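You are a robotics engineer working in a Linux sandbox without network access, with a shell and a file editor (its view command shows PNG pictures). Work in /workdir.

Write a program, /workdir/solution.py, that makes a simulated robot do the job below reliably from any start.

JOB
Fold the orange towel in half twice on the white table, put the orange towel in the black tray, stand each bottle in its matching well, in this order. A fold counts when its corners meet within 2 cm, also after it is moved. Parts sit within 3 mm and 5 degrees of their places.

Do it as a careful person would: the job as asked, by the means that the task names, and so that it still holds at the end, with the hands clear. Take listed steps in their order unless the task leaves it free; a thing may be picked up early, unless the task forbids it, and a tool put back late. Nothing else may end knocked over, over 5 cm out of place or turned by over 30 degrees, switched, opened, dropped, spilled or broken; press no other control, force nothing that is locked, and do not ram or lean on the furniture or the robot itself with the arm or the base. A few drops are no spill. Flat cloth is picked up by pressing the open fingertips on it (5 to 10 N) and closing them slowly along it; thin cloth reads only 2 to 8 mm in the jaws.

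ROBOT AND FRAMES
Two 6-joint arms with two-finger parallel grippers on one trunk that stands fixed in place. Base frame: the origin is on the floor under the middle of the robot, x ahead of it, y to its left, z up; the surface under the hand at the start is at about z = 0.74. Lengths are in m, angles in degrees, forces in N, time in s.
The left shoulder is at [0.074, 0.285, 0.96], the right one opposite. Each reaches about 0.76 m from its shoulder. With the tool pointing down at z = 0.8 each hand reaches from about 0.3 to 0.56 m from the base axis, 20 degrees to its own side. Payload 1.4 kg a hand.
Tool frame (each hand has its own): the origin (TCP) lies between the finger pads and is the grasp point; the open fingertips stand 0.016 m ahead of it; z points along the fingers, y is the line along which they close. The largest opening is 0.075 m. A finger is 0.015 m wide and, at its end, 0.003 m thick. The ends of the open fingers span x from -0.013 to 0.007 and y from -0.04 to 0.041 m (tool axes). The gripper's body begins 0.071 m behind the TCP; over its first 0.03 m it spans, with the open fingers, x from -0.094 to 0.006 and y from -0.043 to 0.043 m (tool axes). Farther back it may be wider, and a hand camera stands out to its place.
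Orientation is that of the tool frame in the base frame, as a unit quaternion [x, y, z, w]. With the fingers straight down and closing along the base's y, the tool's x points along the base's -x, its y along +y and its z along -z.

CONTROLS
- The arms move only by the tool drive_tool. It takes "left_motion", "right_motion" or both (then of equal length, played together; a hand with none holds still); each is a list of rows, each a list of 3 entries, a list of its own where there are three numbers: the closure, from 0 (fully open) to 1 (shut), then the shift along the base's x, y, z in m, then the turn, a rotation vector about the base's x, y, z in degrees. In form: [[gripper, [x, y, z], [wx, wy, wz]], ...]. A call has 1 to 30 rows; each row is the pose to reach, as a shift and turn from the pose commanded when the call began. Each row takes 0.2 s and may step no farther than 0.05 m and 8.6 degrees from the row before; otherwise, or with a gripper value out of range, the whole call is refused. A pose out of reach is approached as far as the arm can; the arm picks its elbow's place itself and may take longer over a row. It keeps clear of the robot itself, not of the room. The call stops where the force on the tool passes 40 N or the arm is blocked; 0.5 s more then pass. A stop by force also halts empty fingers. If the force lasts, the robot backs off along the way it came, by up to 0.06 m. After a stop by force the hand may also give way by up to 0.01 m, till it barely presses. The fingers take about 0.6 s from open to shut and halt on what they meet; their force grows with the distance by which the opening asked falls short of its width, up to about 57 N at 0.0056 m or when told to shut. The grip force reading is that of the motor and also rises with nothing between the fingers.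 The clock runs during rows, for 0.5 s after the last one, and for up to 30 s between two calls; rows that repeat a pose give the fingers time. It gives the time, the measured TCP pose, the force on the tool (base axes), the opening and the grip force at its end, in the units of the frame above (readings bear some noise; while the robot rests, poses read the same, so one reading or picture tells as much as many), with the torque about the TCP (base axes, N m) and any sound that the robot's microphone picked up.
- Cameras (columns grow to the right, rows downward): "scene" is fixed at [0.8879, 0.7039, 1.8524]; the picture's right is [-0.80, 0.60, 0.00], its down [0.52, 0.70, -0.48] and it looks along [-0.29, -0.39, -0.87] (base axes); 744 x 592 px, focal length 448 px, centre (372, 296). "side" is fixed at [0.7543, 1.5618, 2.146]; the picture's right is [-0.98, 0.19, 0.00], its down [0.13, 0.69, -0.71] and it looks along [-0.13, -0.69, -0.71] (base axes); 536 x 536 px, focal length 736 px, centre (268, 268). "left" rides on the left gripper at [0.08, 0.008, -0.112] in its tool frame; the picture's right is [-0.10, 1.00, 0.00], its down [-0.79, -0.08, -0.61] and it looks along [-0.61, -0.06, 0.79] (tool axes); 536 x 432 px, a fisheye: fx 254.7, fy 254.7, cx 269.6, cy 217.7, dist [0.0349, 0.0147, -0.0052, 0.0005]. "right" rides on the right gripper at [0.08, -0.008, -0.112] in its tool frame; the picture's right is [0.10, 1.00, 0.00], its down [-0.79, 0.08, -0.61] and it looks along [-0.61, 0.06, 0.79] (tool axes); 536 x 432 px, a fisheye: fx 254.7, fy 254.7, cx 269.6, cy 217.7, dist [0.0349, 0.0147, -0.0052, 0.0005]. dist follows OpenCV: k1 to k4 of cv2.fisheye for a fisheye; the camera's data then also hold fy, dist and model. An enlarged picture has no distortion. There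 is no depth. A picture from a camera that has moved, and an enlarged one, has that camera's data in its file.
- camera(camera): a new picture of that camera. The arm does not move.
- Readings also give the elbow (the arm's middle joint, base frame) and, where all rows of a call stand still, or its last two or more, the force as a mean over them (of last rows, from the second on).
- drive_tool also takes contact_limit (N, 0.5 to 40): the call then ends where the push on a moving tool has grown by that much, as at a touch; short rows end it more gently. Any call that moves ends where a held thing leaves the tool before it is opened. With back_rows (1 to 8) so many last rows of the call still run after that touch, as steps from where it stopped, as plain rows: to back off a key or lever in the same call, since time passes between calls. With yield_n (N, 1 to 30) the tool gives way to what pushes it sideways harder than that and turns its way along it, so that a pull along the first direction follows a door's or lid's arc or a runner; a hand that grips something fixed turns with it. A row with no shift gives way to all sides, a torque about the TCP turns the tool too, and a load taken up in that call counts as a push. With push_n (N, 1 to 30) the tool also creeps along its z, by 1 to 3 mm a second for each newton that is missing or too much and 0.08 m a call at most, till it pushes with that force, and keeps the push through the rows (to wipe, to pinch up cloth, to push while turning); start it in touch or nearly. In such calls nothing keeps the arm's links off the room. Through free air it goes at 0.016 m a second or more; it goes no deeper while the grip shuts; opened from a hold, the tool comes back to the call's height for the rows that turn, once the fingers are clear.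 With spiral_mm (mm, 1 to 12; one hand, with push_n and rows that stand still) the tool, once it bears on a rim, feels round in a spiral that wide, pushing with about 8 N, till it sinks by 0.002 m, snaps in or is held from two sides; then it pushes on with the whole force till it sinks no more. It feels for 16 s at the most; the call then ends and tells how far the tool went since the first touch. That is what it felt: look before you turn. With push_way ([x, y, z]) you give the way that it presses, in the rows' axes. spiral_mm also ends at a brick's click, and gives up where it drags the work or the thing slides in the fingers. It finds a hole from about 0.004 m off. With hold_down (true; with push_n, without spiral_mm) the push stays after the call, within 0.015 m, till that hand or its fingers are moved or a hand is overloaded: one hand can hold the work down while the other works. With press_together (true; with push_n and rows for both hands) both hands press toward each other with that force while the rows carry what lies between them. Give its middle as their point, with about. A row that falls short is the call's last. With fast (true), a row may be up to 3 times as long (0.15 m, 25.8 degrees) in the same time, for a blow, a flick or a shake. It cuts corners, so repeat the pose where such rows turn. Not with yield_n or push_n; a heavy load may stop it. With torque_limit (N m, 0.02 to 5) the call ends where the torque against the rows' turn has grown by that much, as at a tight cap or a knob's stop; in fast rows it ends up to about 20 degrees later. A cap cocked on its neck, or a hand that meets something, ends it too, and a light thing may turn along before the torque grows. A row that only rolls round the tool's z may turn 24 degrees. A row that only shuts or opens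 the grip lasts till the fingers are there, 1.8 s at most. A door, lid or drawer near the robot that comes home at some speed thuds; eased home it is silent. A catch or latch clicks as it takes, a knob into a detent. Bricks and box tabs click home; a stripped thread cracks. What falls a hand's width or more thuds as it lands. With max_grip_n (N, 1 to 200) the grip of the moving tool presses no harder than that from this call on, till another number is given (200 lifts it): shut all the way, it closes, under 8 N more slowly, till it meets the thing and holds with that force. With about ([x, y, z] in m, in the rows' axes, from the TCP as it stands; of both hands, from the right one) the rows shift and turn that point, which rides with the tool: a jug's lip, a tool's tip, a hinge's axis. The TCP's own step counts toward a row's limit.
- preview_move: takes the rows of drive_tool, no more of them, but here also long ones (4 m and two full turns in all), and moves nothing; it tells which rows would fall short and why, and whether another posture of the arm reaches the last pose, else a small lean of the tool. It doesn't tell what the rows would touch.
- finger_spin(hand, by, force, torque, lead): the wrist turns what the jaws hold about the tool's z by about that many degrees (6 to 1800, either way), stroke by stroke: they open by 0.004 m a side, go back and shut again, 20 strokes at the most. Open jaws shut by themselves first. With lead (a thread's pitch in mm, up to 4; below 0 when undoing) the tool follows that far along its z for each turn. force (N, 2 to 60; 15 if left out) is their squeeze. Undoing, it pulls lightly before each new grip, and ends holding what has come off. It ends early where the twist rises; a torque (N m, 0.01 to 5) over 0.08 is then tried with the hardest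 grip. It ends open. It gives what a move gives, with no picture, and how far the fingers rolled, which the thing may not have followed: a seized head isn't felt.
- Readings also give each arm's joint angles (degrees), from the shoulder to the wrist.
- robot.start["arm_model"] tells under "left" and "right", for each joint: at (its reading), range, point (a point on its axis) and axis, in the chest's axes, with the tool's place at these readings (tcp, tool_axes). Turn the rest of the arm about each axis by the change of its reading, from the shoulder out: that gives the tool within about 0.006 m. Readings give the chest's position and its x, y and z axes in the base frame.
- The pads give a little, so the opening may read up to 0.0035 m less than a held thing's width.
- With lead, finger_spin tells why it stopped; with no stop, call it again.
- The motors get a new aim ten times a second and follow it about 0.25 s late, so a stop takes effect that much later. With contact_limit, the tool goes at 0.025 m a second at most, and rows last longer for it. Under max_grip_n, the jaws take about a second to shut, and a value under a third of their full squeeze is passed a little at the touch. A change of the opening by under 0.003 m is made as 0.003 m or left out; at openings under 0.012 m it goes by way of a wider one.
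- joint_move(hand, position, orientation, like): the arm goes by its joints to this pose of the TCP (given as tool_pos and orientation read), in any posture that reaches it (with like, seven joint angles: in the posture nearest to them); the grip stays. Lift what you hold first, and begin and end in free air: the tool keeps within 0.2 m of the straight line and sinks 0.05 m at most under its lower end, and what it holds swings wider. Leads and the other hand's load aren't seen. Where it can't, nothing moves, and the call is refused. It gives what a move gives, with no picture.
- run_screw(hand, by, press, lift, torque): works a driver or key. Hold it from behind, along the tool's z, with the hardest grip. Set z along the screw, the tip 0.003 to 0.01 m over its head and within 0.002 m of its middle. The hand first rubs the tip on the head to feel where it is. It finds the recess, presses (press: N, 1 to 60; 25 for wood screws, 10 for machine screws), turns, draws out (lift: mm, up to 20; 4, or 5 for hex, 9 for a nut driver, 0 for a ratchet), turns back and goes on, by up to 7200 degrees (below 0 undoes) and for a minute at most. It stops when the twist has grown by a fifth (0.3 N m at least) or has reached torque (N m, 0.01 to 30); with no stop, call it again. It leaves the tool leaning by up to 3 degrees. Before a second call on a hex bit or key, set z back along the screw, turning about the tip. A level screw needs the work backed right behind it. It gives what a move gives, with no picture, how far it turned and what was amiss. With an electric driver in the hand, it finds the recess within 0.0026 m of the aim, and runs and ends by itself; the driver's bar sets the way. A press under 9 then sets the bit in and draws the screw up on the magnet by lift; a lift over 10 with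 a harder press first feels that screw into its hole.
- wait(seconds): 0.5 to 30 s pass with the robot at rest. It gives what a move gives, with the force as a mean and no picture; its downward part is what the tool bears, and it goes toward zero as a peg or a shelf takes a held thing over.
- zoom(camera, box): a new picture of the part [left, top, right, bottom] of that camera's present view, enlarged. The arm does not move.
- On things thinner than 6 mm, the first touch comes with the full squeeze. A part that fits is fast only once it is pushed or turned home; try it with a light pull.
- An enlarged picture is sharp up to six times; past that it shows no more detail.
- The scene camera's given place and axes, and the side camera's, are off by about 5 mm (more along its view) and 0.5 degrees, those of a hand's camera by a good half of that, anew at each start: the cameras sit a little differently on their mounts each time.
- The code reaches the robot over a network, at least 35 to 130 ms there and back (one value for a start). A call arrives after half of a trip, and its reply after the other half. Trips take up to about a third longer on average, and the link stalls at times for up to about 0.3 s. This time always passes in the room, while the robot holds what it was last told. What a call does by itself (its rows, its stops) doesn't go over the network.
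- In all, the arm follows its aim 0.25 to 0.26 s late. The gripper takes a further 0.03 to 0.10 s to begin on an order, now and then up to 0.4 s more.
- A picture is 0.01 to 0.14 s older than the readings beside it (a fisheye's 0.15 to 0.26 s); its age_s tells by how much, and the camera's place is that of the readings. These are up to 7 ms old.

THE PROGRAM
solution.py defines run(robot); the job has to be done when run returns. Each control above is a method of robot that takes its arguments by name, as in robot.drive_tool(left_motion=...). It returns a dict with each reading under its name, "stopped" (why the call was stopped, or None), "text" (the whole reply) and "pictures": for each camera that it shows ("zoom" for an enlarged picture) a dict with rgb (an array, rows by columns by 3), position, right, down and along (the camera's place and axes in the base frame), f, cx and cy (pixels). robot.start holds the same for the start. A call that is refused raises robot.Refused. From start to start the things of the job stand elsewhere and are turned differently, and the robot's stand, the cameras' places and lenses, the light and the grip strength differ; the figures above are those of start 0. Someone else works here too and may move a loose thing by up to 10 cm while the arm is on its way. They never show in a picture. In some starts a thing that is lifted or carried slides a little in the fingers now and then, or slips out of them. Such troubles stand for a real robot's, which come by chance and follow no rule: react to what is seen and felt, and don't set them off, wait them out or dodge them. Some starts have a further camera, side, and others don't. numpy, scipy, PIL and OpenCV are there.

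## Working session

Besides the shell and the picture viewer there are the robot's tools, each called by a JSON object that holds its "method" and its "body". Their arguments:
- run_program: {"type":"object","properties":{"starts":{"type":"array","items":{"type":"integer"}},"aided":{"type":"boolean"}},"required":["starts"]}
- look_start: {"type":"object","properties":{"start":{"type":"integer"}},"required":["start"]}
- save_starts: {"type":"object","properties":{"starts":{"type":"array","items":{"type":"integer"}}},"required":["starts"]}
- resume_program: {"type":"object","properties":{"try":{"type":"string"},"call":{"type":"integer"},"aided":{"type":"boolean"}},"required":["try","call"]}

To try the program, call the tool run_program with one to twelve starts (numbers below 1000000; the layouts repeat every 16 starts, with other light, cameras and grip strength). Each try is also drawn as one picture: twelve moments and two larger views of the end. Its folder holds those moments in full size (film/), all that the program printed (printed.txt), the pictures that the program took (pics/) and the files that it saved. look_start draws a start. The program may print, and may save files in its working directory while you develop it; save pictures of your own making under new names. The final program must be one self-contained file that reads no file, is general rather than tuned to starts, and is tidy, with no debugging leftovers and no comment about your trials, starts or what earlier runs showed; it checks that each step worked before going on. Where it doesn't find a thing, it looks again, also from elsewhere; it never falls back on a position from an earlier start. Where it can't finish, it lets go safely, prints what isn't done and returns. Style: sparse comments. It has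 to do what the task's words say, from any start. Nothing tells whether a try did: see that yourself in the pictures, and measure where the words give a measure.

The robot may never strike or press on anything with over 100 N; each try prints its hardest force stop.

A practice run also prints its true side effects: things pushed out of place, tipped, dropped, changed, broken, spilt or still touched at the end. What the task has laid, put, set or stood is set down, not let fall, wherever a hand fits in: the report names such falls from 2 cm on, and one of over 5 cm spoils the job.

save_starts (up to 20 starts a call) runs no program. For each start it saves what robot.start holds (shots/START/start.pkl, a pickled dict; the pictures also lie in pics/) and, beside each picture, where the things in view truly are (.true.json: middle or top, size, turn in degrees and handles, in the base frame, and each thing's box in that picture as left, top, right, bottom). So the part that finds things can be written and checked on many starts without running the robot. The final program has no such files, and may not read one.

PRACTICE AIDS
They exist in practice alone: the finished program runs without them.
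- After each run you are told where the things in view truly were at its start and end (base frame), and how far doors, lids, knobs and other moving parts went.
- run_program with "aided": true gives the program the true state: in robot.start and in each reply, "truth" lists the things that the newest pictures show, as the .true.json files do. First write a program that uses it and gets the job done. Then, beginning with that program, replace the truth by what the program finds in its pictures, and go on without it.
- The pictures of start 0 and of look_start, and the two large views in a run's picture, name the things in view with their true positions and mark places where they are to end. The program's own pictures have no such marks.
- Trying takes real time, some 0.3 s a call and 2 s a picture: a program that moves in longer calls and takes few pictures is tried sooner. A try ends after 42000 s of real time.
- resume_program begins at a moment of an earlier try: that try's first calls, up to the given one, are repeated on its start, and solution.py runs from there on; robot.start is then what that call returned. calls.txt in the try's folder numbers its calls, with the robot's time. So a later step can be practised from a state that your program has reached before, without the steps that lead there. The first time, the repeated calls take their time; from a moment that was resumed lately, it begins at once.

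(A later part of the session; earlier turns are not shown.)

```bash
cd /workdir && cat src/f_*.py
```

```text
SLACK = [a + b for a in (0, 180) for b in range(-45, 46, 15)]
Hold = namedtuple('Hold', 'inset bite bank opening yaw tilt faces hem beyond')
HOLDS_BY_LAYERS = {1: (Hold(0.024, 0.022, 4, 0.068, 0, -20, ONE_LAYER, 0.039, (0.0025, -0.014)),
                       Hold(0.024, 0.022, 4, 0.068, 0, -20, ONE_LAYER, 0.039, (-0.004, -0.009))),
                   2: (Hold(0.02, 0.018, 22, 0.075, 0, 28, ROLLED, 0.0, (0.003, -0.002)),
                       Hold(0.03, 0.027, 12, 0.072, -180, 28, TWO_LAYERS, 0.05, (0.0245, 0.004)))}


def carry(rig, paths, step):
    arrived = rig.together(paths, step)
    if any(arm.width < 0.001 for arm in paths):
        raise Setback('the towel left the fingers')
    if not arrived:
        raise Setback('the arms were held up')


class HeldEdge:
    """The near edge of the towel, held by its two corners and folded away from the robot.

    A loose corner is pinched up into a hem, which uses up some of its length and springs open when it is let go.
    The first fold is laid a little to one side, as its outer layer loses length in the second.
    """

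    def __init__(self, rig, tray, right, left, layers):
        self.rig, self.tray, self.layers, self.corners = rig, tray, layers, {rig.right: right, rig.left: left}
        self.sign, self.holds = {rig.right: 1, rig.left: -1}, dict(zip(self.corners, HOLDS_BY_LAYERS[layers]))
        self.across, self.thick = heading(left.tip - right.tip), 0.005 * layers - 0.001
        self.span, self.slack, self.inset, self.tilt, self.grips = SIDE / layers, 0.006, {}, {}, {}
        for arm, hold in self.holds.items():
            offset = hold.bite * way(self.across - 90) + self.sign[arm] * hold.inset * way(self.across)
            self.grips[arm] = offset, grip_rot(arm, self.corners[arm].tip + offset, self.across + hold.yaw, (0, -10, 10),
                                               leaning(self.across - 90, hold.bank), hold.tilt)
        self.reachable = all(rot is not None for _, rot in self.grips.values())

    def take(self):
        """Grips both corners, notes how far in from the sides the fingers have shut, and gives the edge's middle."""
        left, tips = self.rig.left, []
        left.travel(*left.eased(at(self.corners[left].tip + [0.02, 0.02], TABLE + 0.15), self.grips[left][1]))
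        for arm, corner in self.corners.items():
            tip, grip = scoop(arm, corner, *self.grips[arm], self.holds[arm].opening, corner_near, self.holds[arm].faces)
            self.tilt[arm] = math.degrees(math.asin(arm.rot[:2, 2] @ way(self.across + self.holds[arm].yaw)))
            self.inset[arm] = (grip - tip + self.grips[arm][0]) / 2 @ way(self.across) * self.sign[arm] - 0.002
            tips.append(tip)
        if self.layers == 2:
            self.span = (tips[1] - tips[0]) @ way(self.across)
        LOG('insets', list(self.inset.values()), dist(*tips), self.across, list(self.tilt.values()))
        LOG('snap', self.rig, at(sum(tips) / 2, 0.77), 0.04 + self.span / 2)
        return sum(tips) / 2

    def pose(self, arm, lower, short, height, bank, across):
        """The pose that holds a corner so far short of its lower one, and so high."""
        hold, ahead = self.holds[arm], way(across - 90)
        flap = at((SIDE / 2 - short) * ahead, height)
        point = at(lower - SIDE / 2 * ahead + self.sign[arm] * self.inset[arm] * way(across), arm.floor) + flap - hold.hem * unit(flap)
        return arm.eased(point, leaning(across - 90, bank) @ tool_rot(across + hold.yaw, self.tilt[arm]))

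    def move(self, legs, step=0.03):
        carry(self.rig, {arm: [leg[arm] for leg in legs] for arm in self.sign}, step)

    def sweep(self, middle, *legs, across=90):
        """Moves the edge through legs of (short, height, bank), as measured from the middle of the far edge."""
        self.move([{arm: self.pose(arm, middle - sign * (self.span - self.slack) / 2 * way(across), *leg, across)
                    for arm, sign in self.sign.items()} for leg in legs])

    def lower_corners(self, middle):
        """The free corners as each hand sees its own, and the heading of their edge; None if they lie badly."""
        lower = {}
        for arm, sign in self.sign.items():
            guess, out = middle - [0, sign * self.span / 2], way(-45 * sign)
            shape = Shape.find(arm.look(), guess, 0.15, arm.floor + self.thick)
            good = [c.tip for c in (shape.corners + [shape.extreme(out)] if shape else [])
                    if (c.clean > 0.4 or self.layers > 1) and c.out @ out > 0.85 and dist(c.tip, guess) < 0.08]
            LOG('lower', arm.hand, guess, shape and [(c.tip, c.clean) for c in shape.corners if dist(c.tip, guess) < 0.09])
            if not good:
                return None
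            lower[arm] = max(good, key=lambda tip: tip @ out)
        edge = lower[self.rig.left] - lower[self.rig.right]
        LOG('edge', np.linalg.norm(edge), heading(edge))
        return (lower, heading(edge)) if abs(np.linalg.norm(edge) - self.span) < 0.02 * self.layers and abs(heading(edge) - 90) < 10 * self.layers else None

    def sight(self, arm, guess, across, radius, layers_on_top=0):
        """The far corner as this hand sees it from close by, or None."""
        view = self.tray.hide_wells(arm.look()) if arm is self.rig.right else arm.look()
        faces = arm.floor + self.holds[arm].faces + [0, LAYER * layers_on_top]
        return corner_near(view, guess, way(across - 90 - 45 * self.sign[arm]), faces, radius)

    def land(self, lower, across):
        """Sets the held corners down on the free ones, along a path that brings the fold no farther than its place.

        Gives how far the outline has grown at the left corner, as seen from the same pose before and after.
        """
        left, sag, ahead = self.rig.left, {arm: np.zeros(3) for arm in lower}, way(across - 90)

        def over(short, height):
            slack = np.array([0, max(0, self.span - dist(*lower.values()))]) / 2
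            return {arm: self.pose(arm, tip + (self.holds[arm].beyond - self.sign[arm] * slack) @ way([across - 90, across]) + sag[arm][:2],
                                   short, height + 1.5 * self.thick + sag[arm][2], -30, across) for arm, tip in lower.items()}

        for legs in ([(0.085, 0.104)], [(0.064, 0.099), (0.043, 0.069), (0.03, 0.044)]):
            approach = [over(*leg) for leg in legs]
            self.move(approach, 0.015)
            sag = {arm: arm.aim - arm.pos for arm in lower}
        for arm in lower:
            seen = self.sight(arm, lower[arm], across, 0.025)
            LOG('lower', arm.hand, None if seen is None else 1000 * (seen - lower[arm]), 1000 * (arm.aim - arm.pos))
            lower[arm] = lower[arm] if seen is None else seen
        self.move([over(0.019, 0.024), over(0.011, 0.012)], 0.01)
        LOG('tips', [(1000 * (arm.tips - at(tip, arm.floor)), round(arm.width, 4), round(math.degrees(math.asin(arm.rot[:2, 2] @ ahead))), round(self.tilt[arm])) for arm, tip in lower.items()])
        LOG('snap', self.rig, at(sum(lower.values()) / 2 - 0.08 * ahead, 0.77), 0.05 + self.span / 2)
        self.unroll({arm: tip + sag[arm][:2] for arm, tip in lower.items() if self.holds[arm].hem}, across, sag)
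        for arm in lower:
            if not self.holds[arm].hem:
                arm.open(0.018 + self.thick, 4)
                arm.follow([arm.eased(arm.aim + at(out * ahead, rise), arm.aim_rot, about=np.zeros(3))
                            for out, rise in ((0.019, 0.012), (0.026, 0.06))], 0.02)
        LOG('snap', self.rig, at(sum(lower.values()) / 2 - 0.08 * ahead, 0.77), 0.05 + self.span / 2)
        self.smooth(lower, across)
        self.rig.right.park()
        left.follow([leg[left] for leg in approach], 0.015)
        seen = self.sight(left, lower[left], across, 0.06, self.layers)
        return 0.0 if seen is None else (seen - lower[left]) @ ahead

    def unroll(self, lower, across, sag):
        """Lets go so that the nearer finger flips the hem open."""
        ahead, width = way(across - 90), 0.04

        def pose(arm, short, height):
            hold = self.holds[arm]
            rot, inward = tool_rot(across + hold.yaw, self.tilt[arm]), hold.beyond[1] + self.sign[arm] * self.inset[arm]
            point = at(lower[arm] - short * ahead + inward * way(across), arm.floor + 0.01 * (self.layers - 1) + height + sag[arm][2])
            return arm.eased(point, rot, about=TIPS - np.sign(rot[:2, 1] @ ahead) * np.array([0, width / 2, 0]))

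        LOG('side', self.rig)
        for arm in lower:
            arm.grip = np.linspace(1, closure(width), 6)
        self.rig.play({arm: arm.steps([pose(arm, 0.066, 0.018)], count=4) + [pose(arm, 0.066, 0.018)] * 3 for arm in lower}, max_grip_n=200)
        LOG('side', self.rig)
        legs = (0.058, 0.019), (0.043, 0.026), (0.025, 0.031), (0.005, 0.031), (0.0, 0.06)
        self.rig.together({arm: [pose(arm, *leg) for leg in legs] for arm in lower}, 0.01)
        LOG('side', self.rig)

    def smooth(self, lower, across):
        """Strokes out the kinks that the fingers have left in the corners."""
        top = 2 * self.thick
        legs = [(0.045, top + 0.06), (0.045, top + 0.01), (0.012, top + 0.005), (0.012, top / 2 - 0.012), (0.012, top / 2 - 0.012), (0.012, top + 0.1)]
        for arm in lower:
            arm.grip = 1.0
        self.rig.together({arm: [arm.eased(at(tip + np.array([-short, 0.02 * self.sign[arm]]) @ way([across - 90, across]), arm.floor + height),
                                           tool_rot(across + self.holds[arm].yaw, self.tilt[arm])) for short, height in legs]
                           for arm, tip in lower.items()}, 0.015)
        LOG('side', self.rig)

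    def gap(self, lower, across, grown):
        """How far apart the layers' corners lie, at the worse end of the edge."""
        left, gaps = self.rig.left, [grown]
        z = left.floor + 2 * LAYER * self.layers
        for arm, sign in self.sign.items():
            view, sides = left.peer(lower[arm]), way([across - 90, across - 90 - 90 * sign])
            LOG('view', 'peer', view, lower[arm], across - 90 - 45 * sign, self.layers, left.floor)
            tip = corner_near(view, lower[arm], unit(sides.sum(0)), [z, z], 0.07)
            if tip is not None:
                gaps.append(math.hypot(*(ledge(view, tip, *pair, z) for pair in (sides, sides[::-1]))))
        LOG('gap', 1000 * np.array(gaps))
        return max(gaps)

    def shake_out(self, end):
        """Hangs the towel up and lays it down again, brushing the table so that the far edge trails."""
        self.sweep(end, (0.05, 0.28, 0), (-0.05, 0.385, 0))
        self.rig.wait()
        LOG('snap', self.rig, at(end, 0.93), 0.28)
        LOG('hands', [1000 * arm.tips for arm in self.sign])
        self.sweep(end, (-0.03, 0.352, 0), (0.06, 0.338, 0), (0.095, 0.3, 0), (0.135, 0.25, 0))

    def fold(self, end):
        """Draws the towel in till the middle of its far edge lies here, folds it over and gives the gap between its corners."""
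        self.sweep(self.take() + SIDE * way(self.across - 90), (SIDE - 0.015, 0.06, 15), across=self.across)
        self.sweep(end, (0.15, 0.16, 12), (0.165, 0.24, 5))
        for attempt in range(3 if self.layers == 1 else 1):
            if attempt:
                self.shake_out(end)
            LOG('snap', self.rig, at(end - [0.08, 0], 0.83), 0.1 + self.span / 2)
            self.sweep(end, (0.175, 0.185, 0), (0.125, 0.128, -15) if self.layers == 1 else (0.112, 0.116, -15))
            lower = self.lower_corners(end)
            if lower:
                return self.gap(*lower, self.land(*lower))
        raise Setback('the towel did not lie down straight')


class TowelJob:
    """Spreads the towel beside the tray, folds it twice and lays it in the tray."""

    def __init__(self, rig, tray):
        self.rig, self.tray, self.table = rig, tray, Table(tray)
        self.brink = self.table.low[0] + 0.025
        self.low = np.array([max(self.brink + 0.04, 0.31), tray.middle[1] + TRAY_HALF[1] + 0.05])
        self.least = np.array([max(self.brink + 0.01, 0.26), self.low[1] - 0.035])
        self.middle, self.folds, self.doubled, self.hoists, self.loose = self.low + SIDE / 2, 0, False, 0, 45
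        self.gap, self.refolded, self.pulls = 0.0, False, 130

    def survey(self, half=0.2):
        """Looks at the towel from above; again if it was seen only in part or at a slant, or not at all."""
        shape, points = None, self.middle + box_rim(np.array([half, half]), 3)
        for shift in ([0, 0], [0.15, 0], [0, 0.2], [0, -0.25], [0.2, 0.2]):
            view, first = self.rig.left.overlook(at(points, TABLE)), shape is None
            shape = Shape.find(view, points.mean(0), table=self.table) or shape
            if shape is None:
                points = self.low + SIDE / 2 + shift + box_rim(np.array([0.2, 0.2]), 3)
            elif first and shape.area > 0.75 * SIDE ** 2 and any(c.clean < 0.3 and shape.masked(c.tip) for c in shape.quad.values()):
                points = np.concatenate([tip + box_rim(np.array([0.02, 0.02]), 1) for tip in shape.oblong()[0]])
            elif first and (shape.hidden.mean() > 0.15 or shape.hidden[shape.rim[:, 0] < shape.middle[0]].any()
                            or shape.area < 0.065 and dist(view.pos[:2], shape.middle) > 0.16):
                points = (shape.rim + unit(shape.rim - shape.middle) * (0.06 * shape.hidden[:, None] + 0.01))[::15]
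            else:
                break
        if shape is None:
            raise Setback('the towel is not to be seen')
        self.middle = shape.middle
        LOG('shape', shape)
        return shape

    def ready(self, shape):
        """Whether the towel lies flat with its near corners where the hands can take them."""
        right, left, base = shape.quad['NR'], shape.quad['NL'], self.rig.right.kin.base
        return (shape.flat and abs(heading(left.tip - right.tip) - 90) < 22 and right.tip[1] > self.low[1] - 0.042
                and min(right.tip[0], left.tip[0]) > max(self.brink, 0.275)
                and dist(right.tip, base) < 0.572 and HeldEdge(self.rig, self.tray, right, left, 1).reachable)

    def tip_rot(self, corner):
        """How the left hand takes the towel at a point of its rim; None where it can't, as beside the tray or over the table's edge."""
        if corner.tip[0] > max(self.brink - 0.005, 0.22) and self.tray.gap(corner.tip - 0.02 * corner.out) > 0.03:
            return grip_rot(self.rig.left, corner.tip, heading(corner.out), SLACK)

    def unfurling(self, shape, pulled):
        """Corners worth dragging while the towel is rumpled, each with its goal, the best first."""
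        corners = dict(shape.quad, L=shape.extreme(way(90)))
        goals = {'NR': [0, 0.035], 'NL': [0.02, 0.51], 'FL': [0.36, 0.5], 'FR': [SIDE + 0.03, 0.02], 'L': [0.28, 0.52]}
        if not pulled and shape.area < 0.5 * SIDE ** 2:
            wishes = [('L', 0.1)]
        elif corners['NR'].clean < 0.3:
            wishes = [('FL', 0.09), ('NR', 0.05)]
< truncated lines 241-274 >
...elf.unfurling(shape, pulled)):
            if (goal > self.least).all() and self.tip_rot(corner) is not None:
                LOG('pull', (0.0, name, corner, self.within_reach(goal)))
                return name, corner, self.within_reach(goal)
        return 'C', Corner(shape.middle, way(0), 0.0, 180.0), self.low + SIDE / 2

    def grab(self, corner, misses):
        """Pinches a corner with the left hand, farther in if it is ragged or was missed; gives the hand's turn and how far in."""
        rot = self.tip_rot(corner)
        inset, *how = (0.015, 0.06, tip_near, 0.007) if corner.clean > 0.6 and not misses else (0.03 + 0.01 * min(misses, 3), 0.07, None, 1)
        pinch(self.rig.left, corner, -corner.out * inset, rot, *how)
        return rot, inset

    def drag(self, corner, goal, misses):
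        arm, (rot, inset) = self.rig.left, self.grab(corner, misses)
        yaw = heading(-rot[:, 0])
        spin = np.clip(wrap(heading(goal - self.low - SIDE / 2) - heading(corner.out)), -45, 45)
        spin = wrap(np.clip(wrap(yaw + spin - arm.radial(goal)), -90, 90) + arm.radial(goal) - yaw)
        start, end = arm.tips[:2], goal - way(heading(corner.out) + spin) * inset
        path = [arm.eased(at(start + (end - start) * t, arm.floor + 0.03), turn(UP, spin * t) @ rot) for t in (0.25, 0.5, 0.75, 1)]
        arm.follow(path + [arm.eased(at(end, arm.floor + 0.012), path[-1][1])], 0.03)
        let_go(arm)

    def untuck(self, shape, name):
        """Lifts an edge beyond a corner that is turned under, so that this falls out, and sets it down with the corner trailing."""
        arm, opposite, ends = self.rig.left, shape.neighbour(name, 2), [shape.neighbour(name, k) for k in (1, 3)]
        missing = sum(ends) - opposite
        gone = shape.nearest(missing) - missing
        for end in sorted(ends, key=lambda end: -unit(end - missing) @ gone):
            back = unit(end - missing)
            hang = float(np.clip(2 * gone @ back + 0.025, 0.08, 0.15))
            edge = Corner(shape.nearest(missing + (hang + 0.02) * back), unit(end - opposite), 0.0, 180.0)
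            rot = self.tip_rot(edge)
            if rot is not None:
                break
        LOG('pull', (0.0, 'untuck', edge, missing))
        grip = pinch(arm, edge, -0.018 * edge.out, rot, 0.055, None, 1)[1]
        legs = (-0.2, 0.1, 0.5), (-0.5, 0.3, 1.1), (-0.5, 0.3, 1.1), (-0.3, 0.42, 0.8), (0, 0.53, 0.5), (0.22, 0.6, 0.17)
        arm.follow([arm.eased(at(grip + hang * (far * back - inward * edge.out), arm.floor + hang * height), rot) for far, inward, height in legs], 0.02)
        LOG('snap', self.rig, at(grip, 0.78), 0.17)
        let_go(arm)
        corner = self.survey().corner(heading(0.6 * edge.out - back))
        LOG('pull', (0.0, 'freed', corner, missing))
        self.drag(corner._replace(clean=1.0), self.within_reach(missing + 0.03 * unit(missing - opposite)), 0)

    def hoist(self, shape, misses):
        """Hangs the towel from a corner, so that its layers fall apart, and lays it down trailing."""
        corners = [shape.corner(out) for out in np.roll((45, 315, 135, 225), -self.hoists)]
        corners = [corner for corner in corners if self.tip_rot(corner) is not None] + [Corner(shape.middle, way(0), 0.0, 180.0)]
        corner = max(corners, key=lambda corner: corner.clean > 0.6)
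        LOG('pull', (0.0, 'hoist', corner, self.low))
        arm, rot, legs = self.rig.left, self.grab(corner, misses)[0], [(0.12, 0.2, 0.3), (0.25, 0.27, 0.47), (0.25, 0.27, 0.47)]
        self.hoists += 1
        carry(self.rig, {arm: [arm.eased(at(self.low + leg[:2], TABLE + leg[2]), rot) for leg in legs]}, 0.035)
        LOG('snap', self.rig, at(self.low + [0.25, 0.27], 0.98), 0.3)
        legs = [(0.23, 0.26, 0.39), (0.16, 0.2, 0.27), (0.08, 0.12, 0.13), (0.03, 0.06, 0.035), (0.02, 0.05, 0.015)]
        arm.follow([arm.eased(at(self.low + leg[:2], arm.floor + leg[2]), rot) for leg in legs], 0.03)
        let_go(arm)
        self.middle, self.doubled = self.low + 0.18, False

    @staticmethod
    def tucked(streak):
        """The corner that has stayed short of its place through these pulls and shapes, though drawn taut twice, or None."""
        short = {name: min((sum(max(shape.lack(name, k), 0) for k in (1, 2, 3)) for _, shape in streak), default=0) for name in DIAGONALS}
        name = max(short, key=short.get)
        taut = sum(wrap(DIAGONALS.get(pull, 0) - DIAGONALS[name], 180) == 0 for pull, _ in streak)
        return name if short[name] > 0.055 and taut > 1 else None

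    def spread(self):
        pulled, streak, misses, rumpled = [], [], 0, 0
        while self.pulls:
            self.pulls -= 1
            shape = self.survey(0.21 if pulled or self.hoists else 0.15)
            if self.ready(shape):
                return shape.quad['NR'], shape.quad['NL']
            if not misses:
                streak = streak + [(pulled and pulled[-1] or 'C', shape)] if shape.area > 0.75 * SIDE ** 2 and not shape.flat else []
            rumpled = (rumpled + 1) * (shape.area < 0.72 * SIDE ** 2)
            name, corner, goal = self.next_pull(shape, pulled)
            tucked = self.tucked(streak)
            try:
                if self.doubled or rumpled > 9:
                    self.hoist(shape, misses)
                    pulled, rumpled = [], 0
                elif tucked:
                    pulled, streak = pulled + ['C'], []
                    self.untuck(shape, tucked)
                else:
                    self.drag(corner, goal, misses)
                    pulled.append(name)
                misses = 0
            except Setback as setback:
                LOG('setback', setback)
                let_go(self.rig.left)
                pulled, misses = pulled + [name] * (misses > 0), misses + 1
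        raise Setback('the towel would not lie flat')

    def fold_across(self):
        right, left = self.spread()
        LOG('stage', 'fold1')
        self.fold(HeldEdge(self.rig, self.tray, right, left, 1), max(self.brink + 0.17, 0.42))

    def fold(self, edge, far):
        """Makes a fold; where its corners lie so far apart that one can be taken alone, the towel is spread anew."""
        end = np.array([far, self.low[1] + edge.span / 2])
        self.gap, self.middle = edge.fold(end), end - [SIDE / 4, 0]
        if self.gap > 0.034 and not self.refolded:
            self.folds, self.doubled, self.refolded = 0, True, True
            raise Setback('the corners do not meet')

    def measure(self):
        """The outline and its rectangle, if the towel lies as it should after the folds so far."""
        shape = self.survey(SIDE / self.folds / 3 + 0.05)
        box, full = shape.oblong()
        size = sorted([dist(box[0], box[1]), dist(box[0], box[3])])
        self.along = wrap(heading(max(box[1] - box[0], box[3] - box[0], key=np.linalg.norm)) + 45, 180) - 45
        LOG('oblong', size, full, heading(box[1] - box[0]))
        LOG('snap', self.rig, at(shape.middle, 0.75), SIDE / self.folds * 0.65)
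        whole = [full > 0.8 and abs(size[0] - SIDE / 2) < 0.035 and abs(size[1] - long) < 0.025 + long / 12 for long in (SIDE, SIDE / 2)]
        if not whole[self.folds - 1]:
            self.folds, self.doubled = whole[0] + 2 * whole[1], not any(whole) and shape.area < 0.65 * SIDE ** 2
            raise Setback('the fold came out crooked')
        return shape, box

    def slide(self, arm, start, goal, spin, yaws=range(-120, 121, 10)):
        """Presses the open fingers on the middle of the folded towel and moves it along, turning it by spin."""
        yaw = min(yaws, key=lambda a: max(abs(a - arm.radial(start)), abs(a + spin - arm.radial(goal(1)))))
        pose = lambda xy, z, share: arm.eased(at(xy, z), tool_rot(yaw + spin * share), 22)
        arm.travel(*pose(start, TABLE + 0.06, 0), MAX_OPEN)
        sag = (arm.aim - arm.pos)[:2]
        arm.follow([pose(start + sag, z, 0) for z in (TABLE + 0.035, TABLE - 0.006)], 0.008)
        LOG('press', 1000 * (arm.tips - at(start, TABLE)), rig_force(arm))
        shares = np.linspace(0, 1, 5 + int(abs(spin) / 6))[1:]
        arm.follow([pose(start + (goal(t) - start) * min(1, 2 * t) + sag, TABLE - 0.006, t) for t in shares], 0.015)
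        arm.shift(UP * 0.06)
        self.middle = goal(1)

    def swivel(self, box):
        """Turns the strip till it points away from the robot."""
        along = self.along
        goal = lambda t: np.array([0.355 + SIDE / 2, self.low[1] + np.abs(way(along * (1 - t))) @ [SIDE / 4, SIDE / 2 + 0.02]])
        self.slide(self.rig.left, box.mean(0), goal, -along - np.clip(along / 4, -9, 9), along + np.array([-270, -90, 90, 270]))

    def fold_along(self):
        for _ in range(4):
            shape, box = self.measure()
            across = heading(box[1] - box[0])
            if dist(box[0], box[1]) < dist(box[0], box[3]) and abs(across - 90) < 15 and box[:2, 0].min() > 0.32:
                edge = HeldEdge(self.rig, self.tray, shape.extreme(way(across + 135)), shape.extreme(way(across + 45)), 2)
                if edge.reachable:
                    LOG('stage', 'take2')
                    return self.fold(edge, max(self.brink + 0.15, 0.41))
            self.swivel(box)
        raise Setback('the strip could not be turned')

    def line_up(self, place):
        """Brings the folded towel to a place with its last fold towards the tray, and gives the middle of that fold.

        It is turned close by, where the hand stands upright and both fingers bear on it.
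        """
        wanted, pivot = heading(self.tray.rot[:, 0]) + 135, np.array([max(self.brink + 0.14, 0.37), self.low[1] + 0.115])
        for left in range(6, -1, -1):
            shape, box = self.measure()
            LOG('order')
            middle = box.mean(0)
            self.loose = heading(max(box - middle, key=lambda v: v @ way(self.loose)))
            spin = wrap(wanted - self.loose)
            LOG('loose', self.loose, spin)
            if abs(spin) < 8 and dist(middle, place) < 0.02 or not left:
                return Corner(shape.nearest(box[[0, 3]].mean(0)), unit(box[0] - box[1]), 0.0, 180.0)
            goal = pivot if abs(spin) > 25 else place + 0.006 * unit(place - middle)
            step = spin / math.ceil(abs(spin) / 115 + 1e-6)
            self.slide(self.rig.left, middle, lambda t: goal, step + np.clip(step / 4, -9, 9))
            self.loose += 0.9 * step

    def stow(self):
        """Takes the towel by its last fold and draws it low over the wells into the tray.

        The hand grips banked and then rights itself: the slack that this gives the upper layers keeps them from shifting.
        """
        arm, edge = self.rig.right, self.line_up(self.tray.place(0.005, TRAY_HALF[1] + 0.06 + SIDE / 4)[:2])
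        self.rig.left.park()
        self.tray = find_tray(arm, self.tray)
        inward, into, offset = heading(-edge.out), heading(self.tray.rot[:, 1]), -0.024 * edge.out
        rot = grip_rot(arm, edge.tip + offset, inward - 90, bank=leaning(inward, 33), least=0)
        start = (at(scoop(arm, edge, offset, rot, MAX_OPEN, edge_near, ROLLED + 0.003)[1], 0) - self.tray.middle) @ self.tray.rot[:, 1]
        pose = lambda y, z, bank: arm.eased(at(self.tray.place(0.005, y), arm.floor + z), leaning(into, bank) @ tool_rot(into - 90))
        end = BAY - SIDE / 4 + 0.026
        LOG('snap', self.rig, at(arm.tips[:2] + [0, 0.06], 0.76), 0.14)
        carry(self.rig, {arm: [pose(start - 0.005, 0.035, 10), pose(0.18, 0.066, -10), pose(0.125, 0.068, -20), pose(0.07, 0.066, -20)]}, 0.02)
        LOG('bank', round(math.degrees(math.asin(arm.rot[1, 2]))), round(1000 * (arm.tips[2] - TABLE)))
        LOG('snap', self.rig, at(arm.tips[:2] + [0, 0.06], 0.78), 0.16)
        self.middle = self.tray.middle[:2]
        carry(self.rig, {arm: [pose(0.04, 0.05, -27), pose(0, 0.03, -33), pose(-0.05, 0.022, -35), pose(end, 0.02, -35), pose(end, 0.014, -5)]}, 0.02)
        LOG('snap', self.rig, at(arm.tips[:2] + [0, 0.06], 0.76), 0.16)
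        arm.grip = np.linspace(1, closure(0.045), 6)
        arm.follow([pose(end, 0.014, -5)] * 7 + [pose(end - 0.004, 0.035, 0), pose(end - 0.004, 0.08, 0), pose(end + 0.02, 0.16, 0)], 0.015, max_grip_n=200)

    def settle(self):
        """Checks that the towel lies within the tray's walls, and slides it there if it does not."""
        arm = self.rig.right
        for left in (2, 1, 0):
            self.tray = find_tray(arm, self.tray)
            shape, bay = Shape.find(arm.look(), self.tray.middle, 0.35, TABLE + RIM, self.table), self.tray.place(0, BAY)[:2]
            LOG('snap', self.rig, self.tray.place(0, BAY), 0.16)
            if shape is None or self.tray.gap(shape.middle) > 0.03:
                self.folds, self.middle = 2, self.low + SIDE / 2 if shape is None else shape.middle
                raise Setback('the towel is not in the tray')
            local = (shape.rim - bay) @ self.tray.rot[:2, :2]
            LOG('stowed', 1000 * local.min(0), 1000 * local.max(0), shape.area / SIDE ** 2, shape.oblong()[1])
            if (np.abs(local) < BAY_HALF + 0.008).all():
                return
            start = bay + np.clip(shape.middle - bay, -0.06, 0.06)
            if left:
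                self.slide(arm, start, lambda t: start + bay - shape.middle, 0)
        raise Setback('the towel hangs out of the tray')

    def lay_off(self):
        """Frees both hands after a setback; what they still hold is drawn out along the table, not dropped."""
        rig = self.rig
        for arm in (rig.right, rig.left):
            if arm.grip < 0.9 or arm.width < 0.001:
                let_go(arm)
                arm.park()
        homes = {rig.right: self.low, rig.left: self.low + [0, SIDE / (1 + self.folds)]}
        holding = [arm for arm in homes if arm.grip > 0.9]
        if holding and self.folds < 2:
            legs = [(0.2, 0.3), (0.17, 0.17), (0, 0.06), (0, 0.015)] if max(arm.pos[2] for arm in holding) > TABLE + 0.1 else [(0, 0.015)]
            rig.together({arm: [arm.eased(at(homes[arm] + [x, 0], arm.floor + z), arm.aim_rot) for x, z in legs] for arm in holding})
        for arm in holding:
            arm.follow([(arm.aim + UP * (arm.floor + 0.02 + RIM * (self.tray.gap(arm.tips) < 0.02) - arm.tips[2]), arm.aim_rot)], 0.02)
            let_go(arm)
            arm.park()

    def work(self):
        """Folds and stows the towel, going back a step where one has failed; tells whether it lies in the tray."""
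        for _ in range(7):
            try:
                for self.folds, step in list(enumerate((self.fold_across, self.fold_along, self.stow, self.settle)))[self.folds:]:
                    LOG('stage', step.__name__)
                    step()
                return True
            except Setback as setback:
                LOG('setback', setback)
                self.lay_off()
                if self.folds == 2 and self.tray.gap(self.middle) < 0.03:
                    self.folds = 3
        return False
```

```bash
cd /workdir && sed -n 236,280p src/f_towel.py; cat src/e_cloth.py; cat src/h_run.py
```

```text
        goals = {'NR': [0, 0.035], 'NL': [0.02, 0.51], 'FL': [0.36, 0.5], 'FR': [SIDE + 0.03, 0.02], 'L': [0.28, 0.52]}
        if not pulled and shape.area < 0.5 * SIDE ** 2:
            wishes = [('L', 0.1)]
        elif corners['NR'].clean < 0.3:
            wishes = [('FL', 0.09), ('NR', 0.05)]
        elif corners['NL'].clean < 0.3:
            wishes = [('NR', 0.14), ('FR', 0.09), ('NL', 0.06)]
        else:
            wishes = [('NR', 0.06), ('FR', 0.09), ('NL', 0.12)]
        spent = pulled[-2:] if set(pulled[-2:]) in ({'NR', 'FL'}, {'NL', 'FR'}) else pulled[-1:]
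        for name, least in wishes + [(name, 0.04) for name in ('FL', 'FR', 'NR', 'NL', 'L')]:
            corner, goal = corners[name], self.low + goals[name]
            if name not in spent and dist(goal, corner.tip) > least and unit(goal - corner.tip) @ corner.out > -0.2:
                yield name, corner, goal

    def tautening(self, shape, pulled, choosy):
        """As unfurling, for a towel that is nearly flat; it is drawn only about along a diagonal, as any other pull pleats it."""
        corners, pulls = shape.quad, []
        across = dict(zip(corners, np.roll([c.tip for c in corners.values()], 2, 0)))
        lacks = {name: SIDE * 2 ** 0.5 - 0.015 - dist(c.tip, across[name]) for name, c in corners.items()}
        for name, corner in corners.items():
            if corner.clean > 0.25 and not (choosy and (name in pulled[-1:] or not shape.flat and lacks[name] < max(lacks.values()) - 0.008)):
                out = unit(corner.tip - across[name])
                place = self.low + [0.005, -0.008] + SIDE / 2 * (1 + 2 ** 0.5 * way(DIAGONALS[name]))
                along = max((place - corner.tip) @ out, 0.03 if shape.flat else 0.035 + max(lacks[name], 0.01) * 0.8 + 0.005 * np.clip(len(pulled) - 5, 0, 8))
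                aside = np.clip((place - corner.tip) @ way(heading(out) + 90), -0.7 * along, 0.7 * along)
                goal = corner.tip + along * out + aside * way(heading(out) + 90)
                pulls.append((dist(goal, place) + 0.05 * pulled[-4:].count(name), name, corner, goal))
        return [pull[1:] for pull in sorted(pulls, key=lambda pull: pull[0])]

    def within_reach(self, goal):
        base, goal = self.rig.left.kin.base, np.clip(goal, self.least, self.table.high - 0.03)
        return base + unit(goal - base) * min(dist(goal, base), 0.7)

    def next_pull(self, shape, pulled):
        """The corner to drag next and where to; dragging unfurls whatever trails behind."""
        nearly = shape.area > 0.78 * SIDE ** 2 and sum(c.clean > 0.25 for c in shape.quad.values()) > 1
        pulls = self.tautening(shape, pulled, True) + self.tautening(shape, pulled, False) if nearly else []
        for name, corner, goal in itertools.chain(pulls, self.unfurling(shape, pulled)):
            if (goal > self.least).all() and self.tip_rot(corner) is not None:
                LOG('pull', (0.0, name, corner, self.within_reach(goal)))
                return name, corner, self.within_reach(goal)
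        return 'C', Corner(shape.middle, way(0), 0.0, 180.0), self.low + SIDE / 2

    def grab(self, corner, misses):
Corner = namedtuple('Corner', 'tip out clean opening')
DIAGONALS = {'NR': 225, 'NL': 135, 'FL': 45, 'FR': 315}
LAYER = 0.006
ONE_LAYER, TWO_LAYERS, ROLLED = np.array([[0.001, 0.005], [0.002, 0.008], [0.005, 0.01]])


class Shape:
    """The outline of the towel as it lies, running anticlockwise, and its corners."""
    STEP = 0.002

    def __init__(self, rim, hidden, area):
        self.rim, self.hidden, self.area = rim, hidden, area
        self.middle = (rim.min(0) + rim.max(0)) / 2
        self.corners = self._corners()

    @classmethod
    def find(cls, view, middle, half=0.42, z=TABLE + 0.005, table=None):
        cell = half / 220
        grid = at(lattice(middle[:2] - half, middle[:2] + half, cell), z)
        seen = (view.sample(view.clear, grid) > 0.5).astype(np.uint8)
        seen[[0, -1]], seen[:, [0, -1]] = 0, 0
        if table:
            seen[~table.holds(grid, -0.03)] = 0
        cloth = cv2.GaussianBlur(view.sample(view.tint('orange'), grid), (0, 0), 1.0) * seen > 0.5
        rims = cv2.findContours(cloth.astype(np.uint8), cv2.RETR_EXTERNAL, cv2.CHAIN_APPROX_NONE)[0]
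        rim = max(rims, key=cv2.contourArea, default=None)
        if rim is None or cv2.contourArea(rim) < 400:
            return None
        cols, rows = rim[::-1, 0].T
        points, hidden = grid[rows, cols, :2], cv2.erode(seen, np.ones((5, 5), np.uint8))[rows, cols] == 0
        points = (np.roll(points, 1, 0) + points + np.roll(points, -1, 0)) / 3
        run = np.concatenate([[0], np.cumsum(np.linalg.norm(np.diff(points, axis=0), axis=1))])
        even = np.stack([np.interp(np.arange(0, run[-1], cls.STEP), run, c) for c in (*points.T, hidden)], -1)
        return cls(even[:, :2], even[:, 2] > 0, cv2.contourArea(rim) * cell ** 2)

    def _corners(self):
        n = len(self.rim)
        back, ahead = (unit(np.roll(self.rim, k, 0) - self.rim) for k in (10, -10))
        bend = np.degrees(np.arctan2(back[:, 1] * ahead[:, 0] - back[:, 0] * ahead[:, 1], (back * ahead).sum(1))) % 360
        corners = []
        for i in np.flatnonzero((bend < 150) & (bend <= np.min([np.roll(bend, k) for k in range(-10, 11)], 0))):
            if self.hidden[np.arange(i - 6, i + 7) % n].any():
                continue
            arms, rough = [], 0.0
            for side in (-1, 1):
                index = (i + side * np.arange(3, 26)) % n
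                points = self.rim[index[~self.hidden[index]]]
                arms.append(unit(points[len(points) // 2:].mean(0) - points[:len(points) // 2].mean(0)))
                rough = max(rough, np.abs((points - points.mean(0)) @ [-arms[-1][1], arms[-1][0]]).max())
            opening = (heading(arms[0]) - heading(arms[1])) % 360
            clean = ramp(abs(opening - 88), 32, 10) * ramp(rough, 0.005, 0.0018)
            corners.append(Corner(self.rim[i], -way(heading(arms[1]) + opening / 2), float(clean), opening))
        return [corner for corner in corners if corner.opening < 160]

    def nearest(self, point):
        return self.rim[np.linalg.norm(self.rim - point, axis=1).argmin()]

    def masked(self, point):
        return (np.linalg.norm(self.rim[self.hidden] - point, axis=1) < 0.05).any()

    def extreme(self, out):
        """The part of the outline that lies farthest in one direction, as a corner."""
        reach = np.where(self.hidden, -9, self.rim @ out)
        return Corner(self.rim[reach > reach.max() - 0.003].mean(0), out, 0.0, 170.0)

    def corner(self, toward):
        """What serves best as the corner that points about this way."""
        out = way(toward)
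        return max(self.corners + [self.extreme(out)],
                   key=lambda c: c.clean + 0.4 * ramp(c.opening, 150, 100) + 0.8 * c.out @ out + 10 * c.tip @ out)

    def quad(self):
        return {name: self.corner(out) for name, out in DIAGONALS.items()}

    def neighbour(self, name, steps):
        """The tip of the corner that comes so many steps after this one."""
        names = list(DIAGONALS)
        return self.quad[names[names.index(name) + steps - 4]].tip

    def lack(self, name, steps):
        return SIDE * (1, 2 ** 0.5)[steps == 2] - dist(self.quad[name].tip, self.neighbour(name, steps))

    @property
    def flat(self):
        """Whether it shows four square corners a full side apart, with straight edges between them."""
        corners = list(self.quad.values())
        return all(a.clean > 0.25 and abs(dist(a.tip, b.tip) - SIDE) < 0.033 and self.strays(b.tip, a.tip) < 0.017
                   for a, b in zip(corners, corners[1:] + corners[:1]))

    def oblong(self):
        """The corners of the least rectangle round it, near right, near left, far left, far right, and how full that is."""
        middle, size, spin = cv2.minAreaRect(self.rim.astype(np.float32))
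        box = cv2.boxPoints((middle, size, spin)).astype(float)
        return np.array([box[(box @ way(out)).argmax()] for out in (225, 135, 45, 315)]), self.area / (size[0] * size[1])

    def strays(self, a, b):
        """How far the outline departs from the straight line, on its way from one point to another."""
        i, j = (np.linalg.norm(self.rim - p, axis=1).argmin() for p in (a, b))
        index = np.arange(i, i + (j - i) % len(self.rim) + 1) % len(self.rim)
        return np.abs((self.rim[index] - a) @ way(heading(b - a) + 90))[~self.hidden[index]].max(initial=0)


def tip_near(view, guess, out, z, radius, band=1.0):
    """The outermost bit of towel around a point, or None where the towel does not end there; z gives its lower and upper face."""
    grid = lattice(guess - radius, guess + radius, 0.001)
    around = (np.linalg.norm(grid - guess, axis=-1) < radius) & (np.abs((grid - guess) @ [-out[1], out[0]]) < band)
    cloth = np.all([view.sample(view.tint('orange'), at(grid, level)) > 0.5 for level in z], 0) & around
    count, labels, stats, _ = cv2.connectedComponentsWithStats(cv2.morphologyEx(cloth.astype(np.uint8), cv2.MORPH_OPEN, np.ones((3, 3), np.uint8)))
    if count < 2 or stats[1:, cv2.CC_STAT_AREA].max() < 30:
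        return None
    points = grid[labels == 1 + stats[1:, cv2.CC_STAT_AREA].argmax()]
    reach = points @ out
    tip = points[reach > reach.max() - 0.0012].mean(0)
    return tip if dist(tip, guess) < radius - 0.004 and view.sample(view.clear, at([tip + 0.004 * out], z[1]))[0] > 0.5 else None


def edge_near(view, guess, out, z, radius):
    """Where the towel ends on the line through a point."""
    seen = tip_near(view, guess, out, z, radius, 0.004)
    return None if seen is None else guess + out * ((seen - guess) @ out)


def corner_near(view, guess, out, z, radius):
    """Where the outermost edges of a corner would meet, whichever layer they belong to."""
    guess = tip_near(view, guess, out, z, radius)
    if guess is None:
        return None
    sides = way(heading(out) + np.array([45, -45]))
    edges = [edge_near(view, guess - 0.022 * other, side, z, 0.025) for side, other in (sides, sides[::-1])]
    return guess + sum(side * ((edge - guess) @ side) for side, edge in zip(sides, edges) if edge is not None)


def ledge(view, tip, side, other, z):
    """How far the top layer's edge lies in from the outline on one side of a corner; an edge is sharper than a wrinkle."""
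    depths, rows = np.arange(0, 0.04, 0.0005), np.arange(0.016, 0.036, 0.001)
    light, sharp = np.log(view.rgb[..., 0] + 0.05), 0
    for slope in np.arange(-0.5, 0.51, 0.05):
        line = tip - rows[:, None, None] * (other + slope * side) - (depths[:, None] - 0.022 * slope) * side
        near, far = (view.sample(light, at(line - gap * side, z)) - view.sample(light, at(line + gap * side, z)) for gap in (0.0012, 0.0036))
        sharp = np.maximum(sharp, np.percentile(near - far / 3, 25, axis=0))
    return depths[sharp > 0.07].max(initial=0.0015) - 0.0015


def grip_rot(arm, point, yaw, slack=(0,), bank=np.eye(3), least=-20):
    """A turn of the hand that reaches the table here and closes about across yaw, or None."""
    best = (-1e9, None)
    for off, tilt in itertools.product(slack, range(least, 43, 4)):
        rot = bank @ tool_rot(yaw + off, tilt)
        margin = min(arm.margin(at(point, z) - rot @ TIPS, rot) for z in (TABLE - 0.012, TABLE + 0.05))
        score = min(margin, 25) - 0.1 * abs(tilt) - 0.1 * abs(wrap(off, 180)) - 0.01 * abs(wrap(yaw + off - arm.radial(point)))
        best = max(best, (score, rot, margin), key=lambda b: b[0])
    return best[1] if best[2] > 14 else None


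def pinch(arm, corner, offset, rot, width, locate, within=0.003, faces=ONE_LAYER):
    """Presses the open fingertips down at an offset from a corner of the towel and shuts them along the table.

    Gives the corner and where the fingers met. The corner is measured anew close by, unless it is too ragged for that (locate is None).
    """
    if rot is None:
        raise Setback('the towel is out of reach')
    drop = abs(rot[2, 1]) * width / 2
    pose = lambda xy, z: (at(xy, z + drop + abs(rot[2, 0]) * TIP_HALF) - rot @ TIPS, rot)
    hover = corner.tip + offset - 0.015 * rot[:2, 0]
    arm.travel(*arm.eased(at(hover, TABLE + 0.1), rot), width)
    arm.follow([arm.eased(at(hover, TABLE + 0.05 + drop), rot, 12)], 0.03)
    view = arm.look()
    seen = locate and locate(view, corner.tip, corner.out, arm.floor + faces, 0.045)
    tip = corner.tip if seen is None else seen
    beyond, *inside = view.sample(view.tint('orange'), at(tip - corner.out * np.array([[-0.035], [0.02], [0.04], [0.06]]), TABLE))
    if max(inside) < 0.5 or locate and beyond > 0.5:
        raise Setback('the towel is not where it was')
    LOG('hover', arm.hand, 1000 * (tip - corner.tip))
    give = float(np.clip(0.06 * dist(tip, arm.kin.base) ** 2, 0.005, 0.012))
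    aim, deep = tip + offset + (arm.aim - arm.pos)[:2], np.clip(arm.floor, TABLE - 0.003, TABLE + 0.003) - give - 0.001
    for attempt in range(4):
        arm.follow([pose(aim, deep + 0.04)], 0.02)
        arm.follow([pose(aim, deep)], 0.008)
        view = locate and arm.look()
        if abs(arm.lowest - TABLE) > 0.025:
            raise Setback('the hand did not get down to the table')
        arm.floor = arm.lowest
        seen = locate and locate(view, tip, corner.out, arm.floor + faces, 0.03)
        tip = tip if seen is None else seen
        miss = tip + offset - arm.tips[:2]
        LOG('touch', arm.hand, 'floor', arm.floor, 'miss', 1000 * miss, seen is None, rig_force(arm))
        if attempt == 3 or np.linalg.norm(miss) < within and arm.floor - deep > give / 2:
            break
        aim, deep = aim + miss, min(arm.floor - give, TABLE)
        arm.shift(UP * (arm.floor + 0.025 - deep))
    wanted = 8 if drop < 0.003 else 3
    if arm.force[2] > wanted + 5:
        deep = max(deep, arm.floor - max(0.003, (arm.floor - deep) * (wanted + 3) / arm.force[2]))
    for _ in range(3):
        if arm.force[2] > wanted:
            break
        deep, before = deep - 0.004, arm.floor
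        arm.follow([pose(aim, deep)])
        arm.floor = arm.lowest
        if before - arm.floor < 0.0015:
            break
    shut = arm.shut_along([pose(aim, deep - drop * ramp(row, 0.5, 10)) for row in range(1, 14)], 3, max_grip_n=40)
    grip = arm.tips[:2]
    LOG('shut', arm.hand, 1000 * (arm.tips - at(tip + offset, arm.floor)), rig_force(arm))
    arm.follow([pose(aim, arm.floor + 0.025 - drop)], 0.02)
    LOG('held', arm.hand, arm.width)
    if not shut or arm.width < 0.001:
        raise Setback('the fingers did not catch the towel')
    return tip, grip


def scoop(arm, corner, offset, rot, width, locate, faces):
    """A pinch with a banked hand, tried up to three times, each a little otherwise."""
    if rot is None:
        raise Setback('the towel is out of reach')
    closing = rot[:2, 1] * math.copysign(1, rot[:2, 1] @ offset)
    for left, deeper, bank in ((2, 0, 0), (1, 0.003, -2), (0, 0, 2)):
        try:
            return pinch(arm, corner, offset + deeper * closing, leaning(heading(closing), bank) @ rot, width, locate, faces=faces)
        except Setback as setback:
            LOG('setback', setback)
            let_go(arm)
            if not left:
                raise


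def let_go(arm, width=0.04, back=np.zeros(2)):
    arm.open(width, max_grip_n=200)
    arm.shift(at(back, 0.015))
    arm.travel(*arm.eased(at(arm.tips, TABLE + 0.12), arm.aim_rot))


def find_tray(arm, known=None):
    """Looks for the tray where it was last seen, else all over the table."""
    middle = known.middle[:2] if known else np.array([0.4, -0.1])
    for shift in ([0, 0], [0, 0.06], [0.08, 0], [-0.08, 0], [0, -0.1], [0.1, 0.1], [-0.08, 0.1]):
        view = arm.overlook(at(middle + shift + box_rim(TRAY_HALF + (0 if known else 0.03), 3), TABLE + RIM / 2))
        tray = Tray.find(view, known and known.colours)
        if tray:
            return tray.levelled()
    raise Setback('the tray is not to be seen')


def true_arms(rig):
    """Finds the offsets of both arms' joints from several views of the tray, and gives the tray."""
    arms, sights = [rig.right, rig.left], []
    rig.left.park()
    tray = find_tray(rig.right)

    def misfit(x):
        level, rows = turn(UP, x[14]), [x[:12] / 0.03, x[14:]]
        for i, read, middle, rot in sights:
            pos, turned = arms[i].kin.offset_pose(*read, x[6 * i:6 * i + 6])
            rows += [(pos + turned @ middle - at(x[12:14], TABLE + RIM)) / 0.003,
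                     cv2.Rodrigues(turned @ rot @ level.T)[0].ravel() / [0.01, 0.01, 0.005]]
        return np.concatenate(rows)

    x = np.concatenate([np.zeros(12), tray.middle[:2], [0.0]])
    for i, arm in enumerate(arms):
        for pose in arm.vantages(tray.outline, 5):
            arm.travel(*pose, MAX_OPEN)
            seen = Tray.find(arm.look(), tray.colours)
            LOG('tray', arm.hand, seen and 1000 * seen.middle, seen and Rot.from_matrix(seen.rot).as_rotvec(degrees=True))
            if seen:
                sights.append((i, arm.read, (seen.middle - arm.pos) @ arm.rot, arm.rot.T @ seen.rot))
                x = least_squares(misfit, x, loss='soft_l1', f_scale=2).x
                arm.correct(x[6 * i:6 * i + 6])
        arm.park()
    rig.right.correct(x[:6])
    tray = Tray(at(x[12:14], TABLE + RIM), x[14], tray.colours)
    LOG('offsets', np.degrees(x[:6]), np.degrees(x[6:12]), 1000 * x[12:14], x[14], np.abs(misfit(x)).mean())
    LOG('keep', rig, tray)
    return tray


def run(robot):
    rig, undone = Rig(robot), ['fold the towel and put it in the tray', 'stand the bottles in their wells']
    try:
        towel = TowelJob(rig, true_arms(rig))
        if towel.work():
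            del undone[0]
            LOG('stage', 'bottles')
            undone = [f'stand the {colour} bottle in its well' for colour in BottleJob(rig, towel.tray, towel.table).stand_all()]
            undone += ['make the corners of the towel meet'] * (towel.gap > 0.022)
    except Setback as setback:
        print('Stopped:', setback)
    for arm in (rig.right, rig.left):
        arm.park()
    print('Not done: ' + '; '.join(undone) if undone else 'Done.')
```

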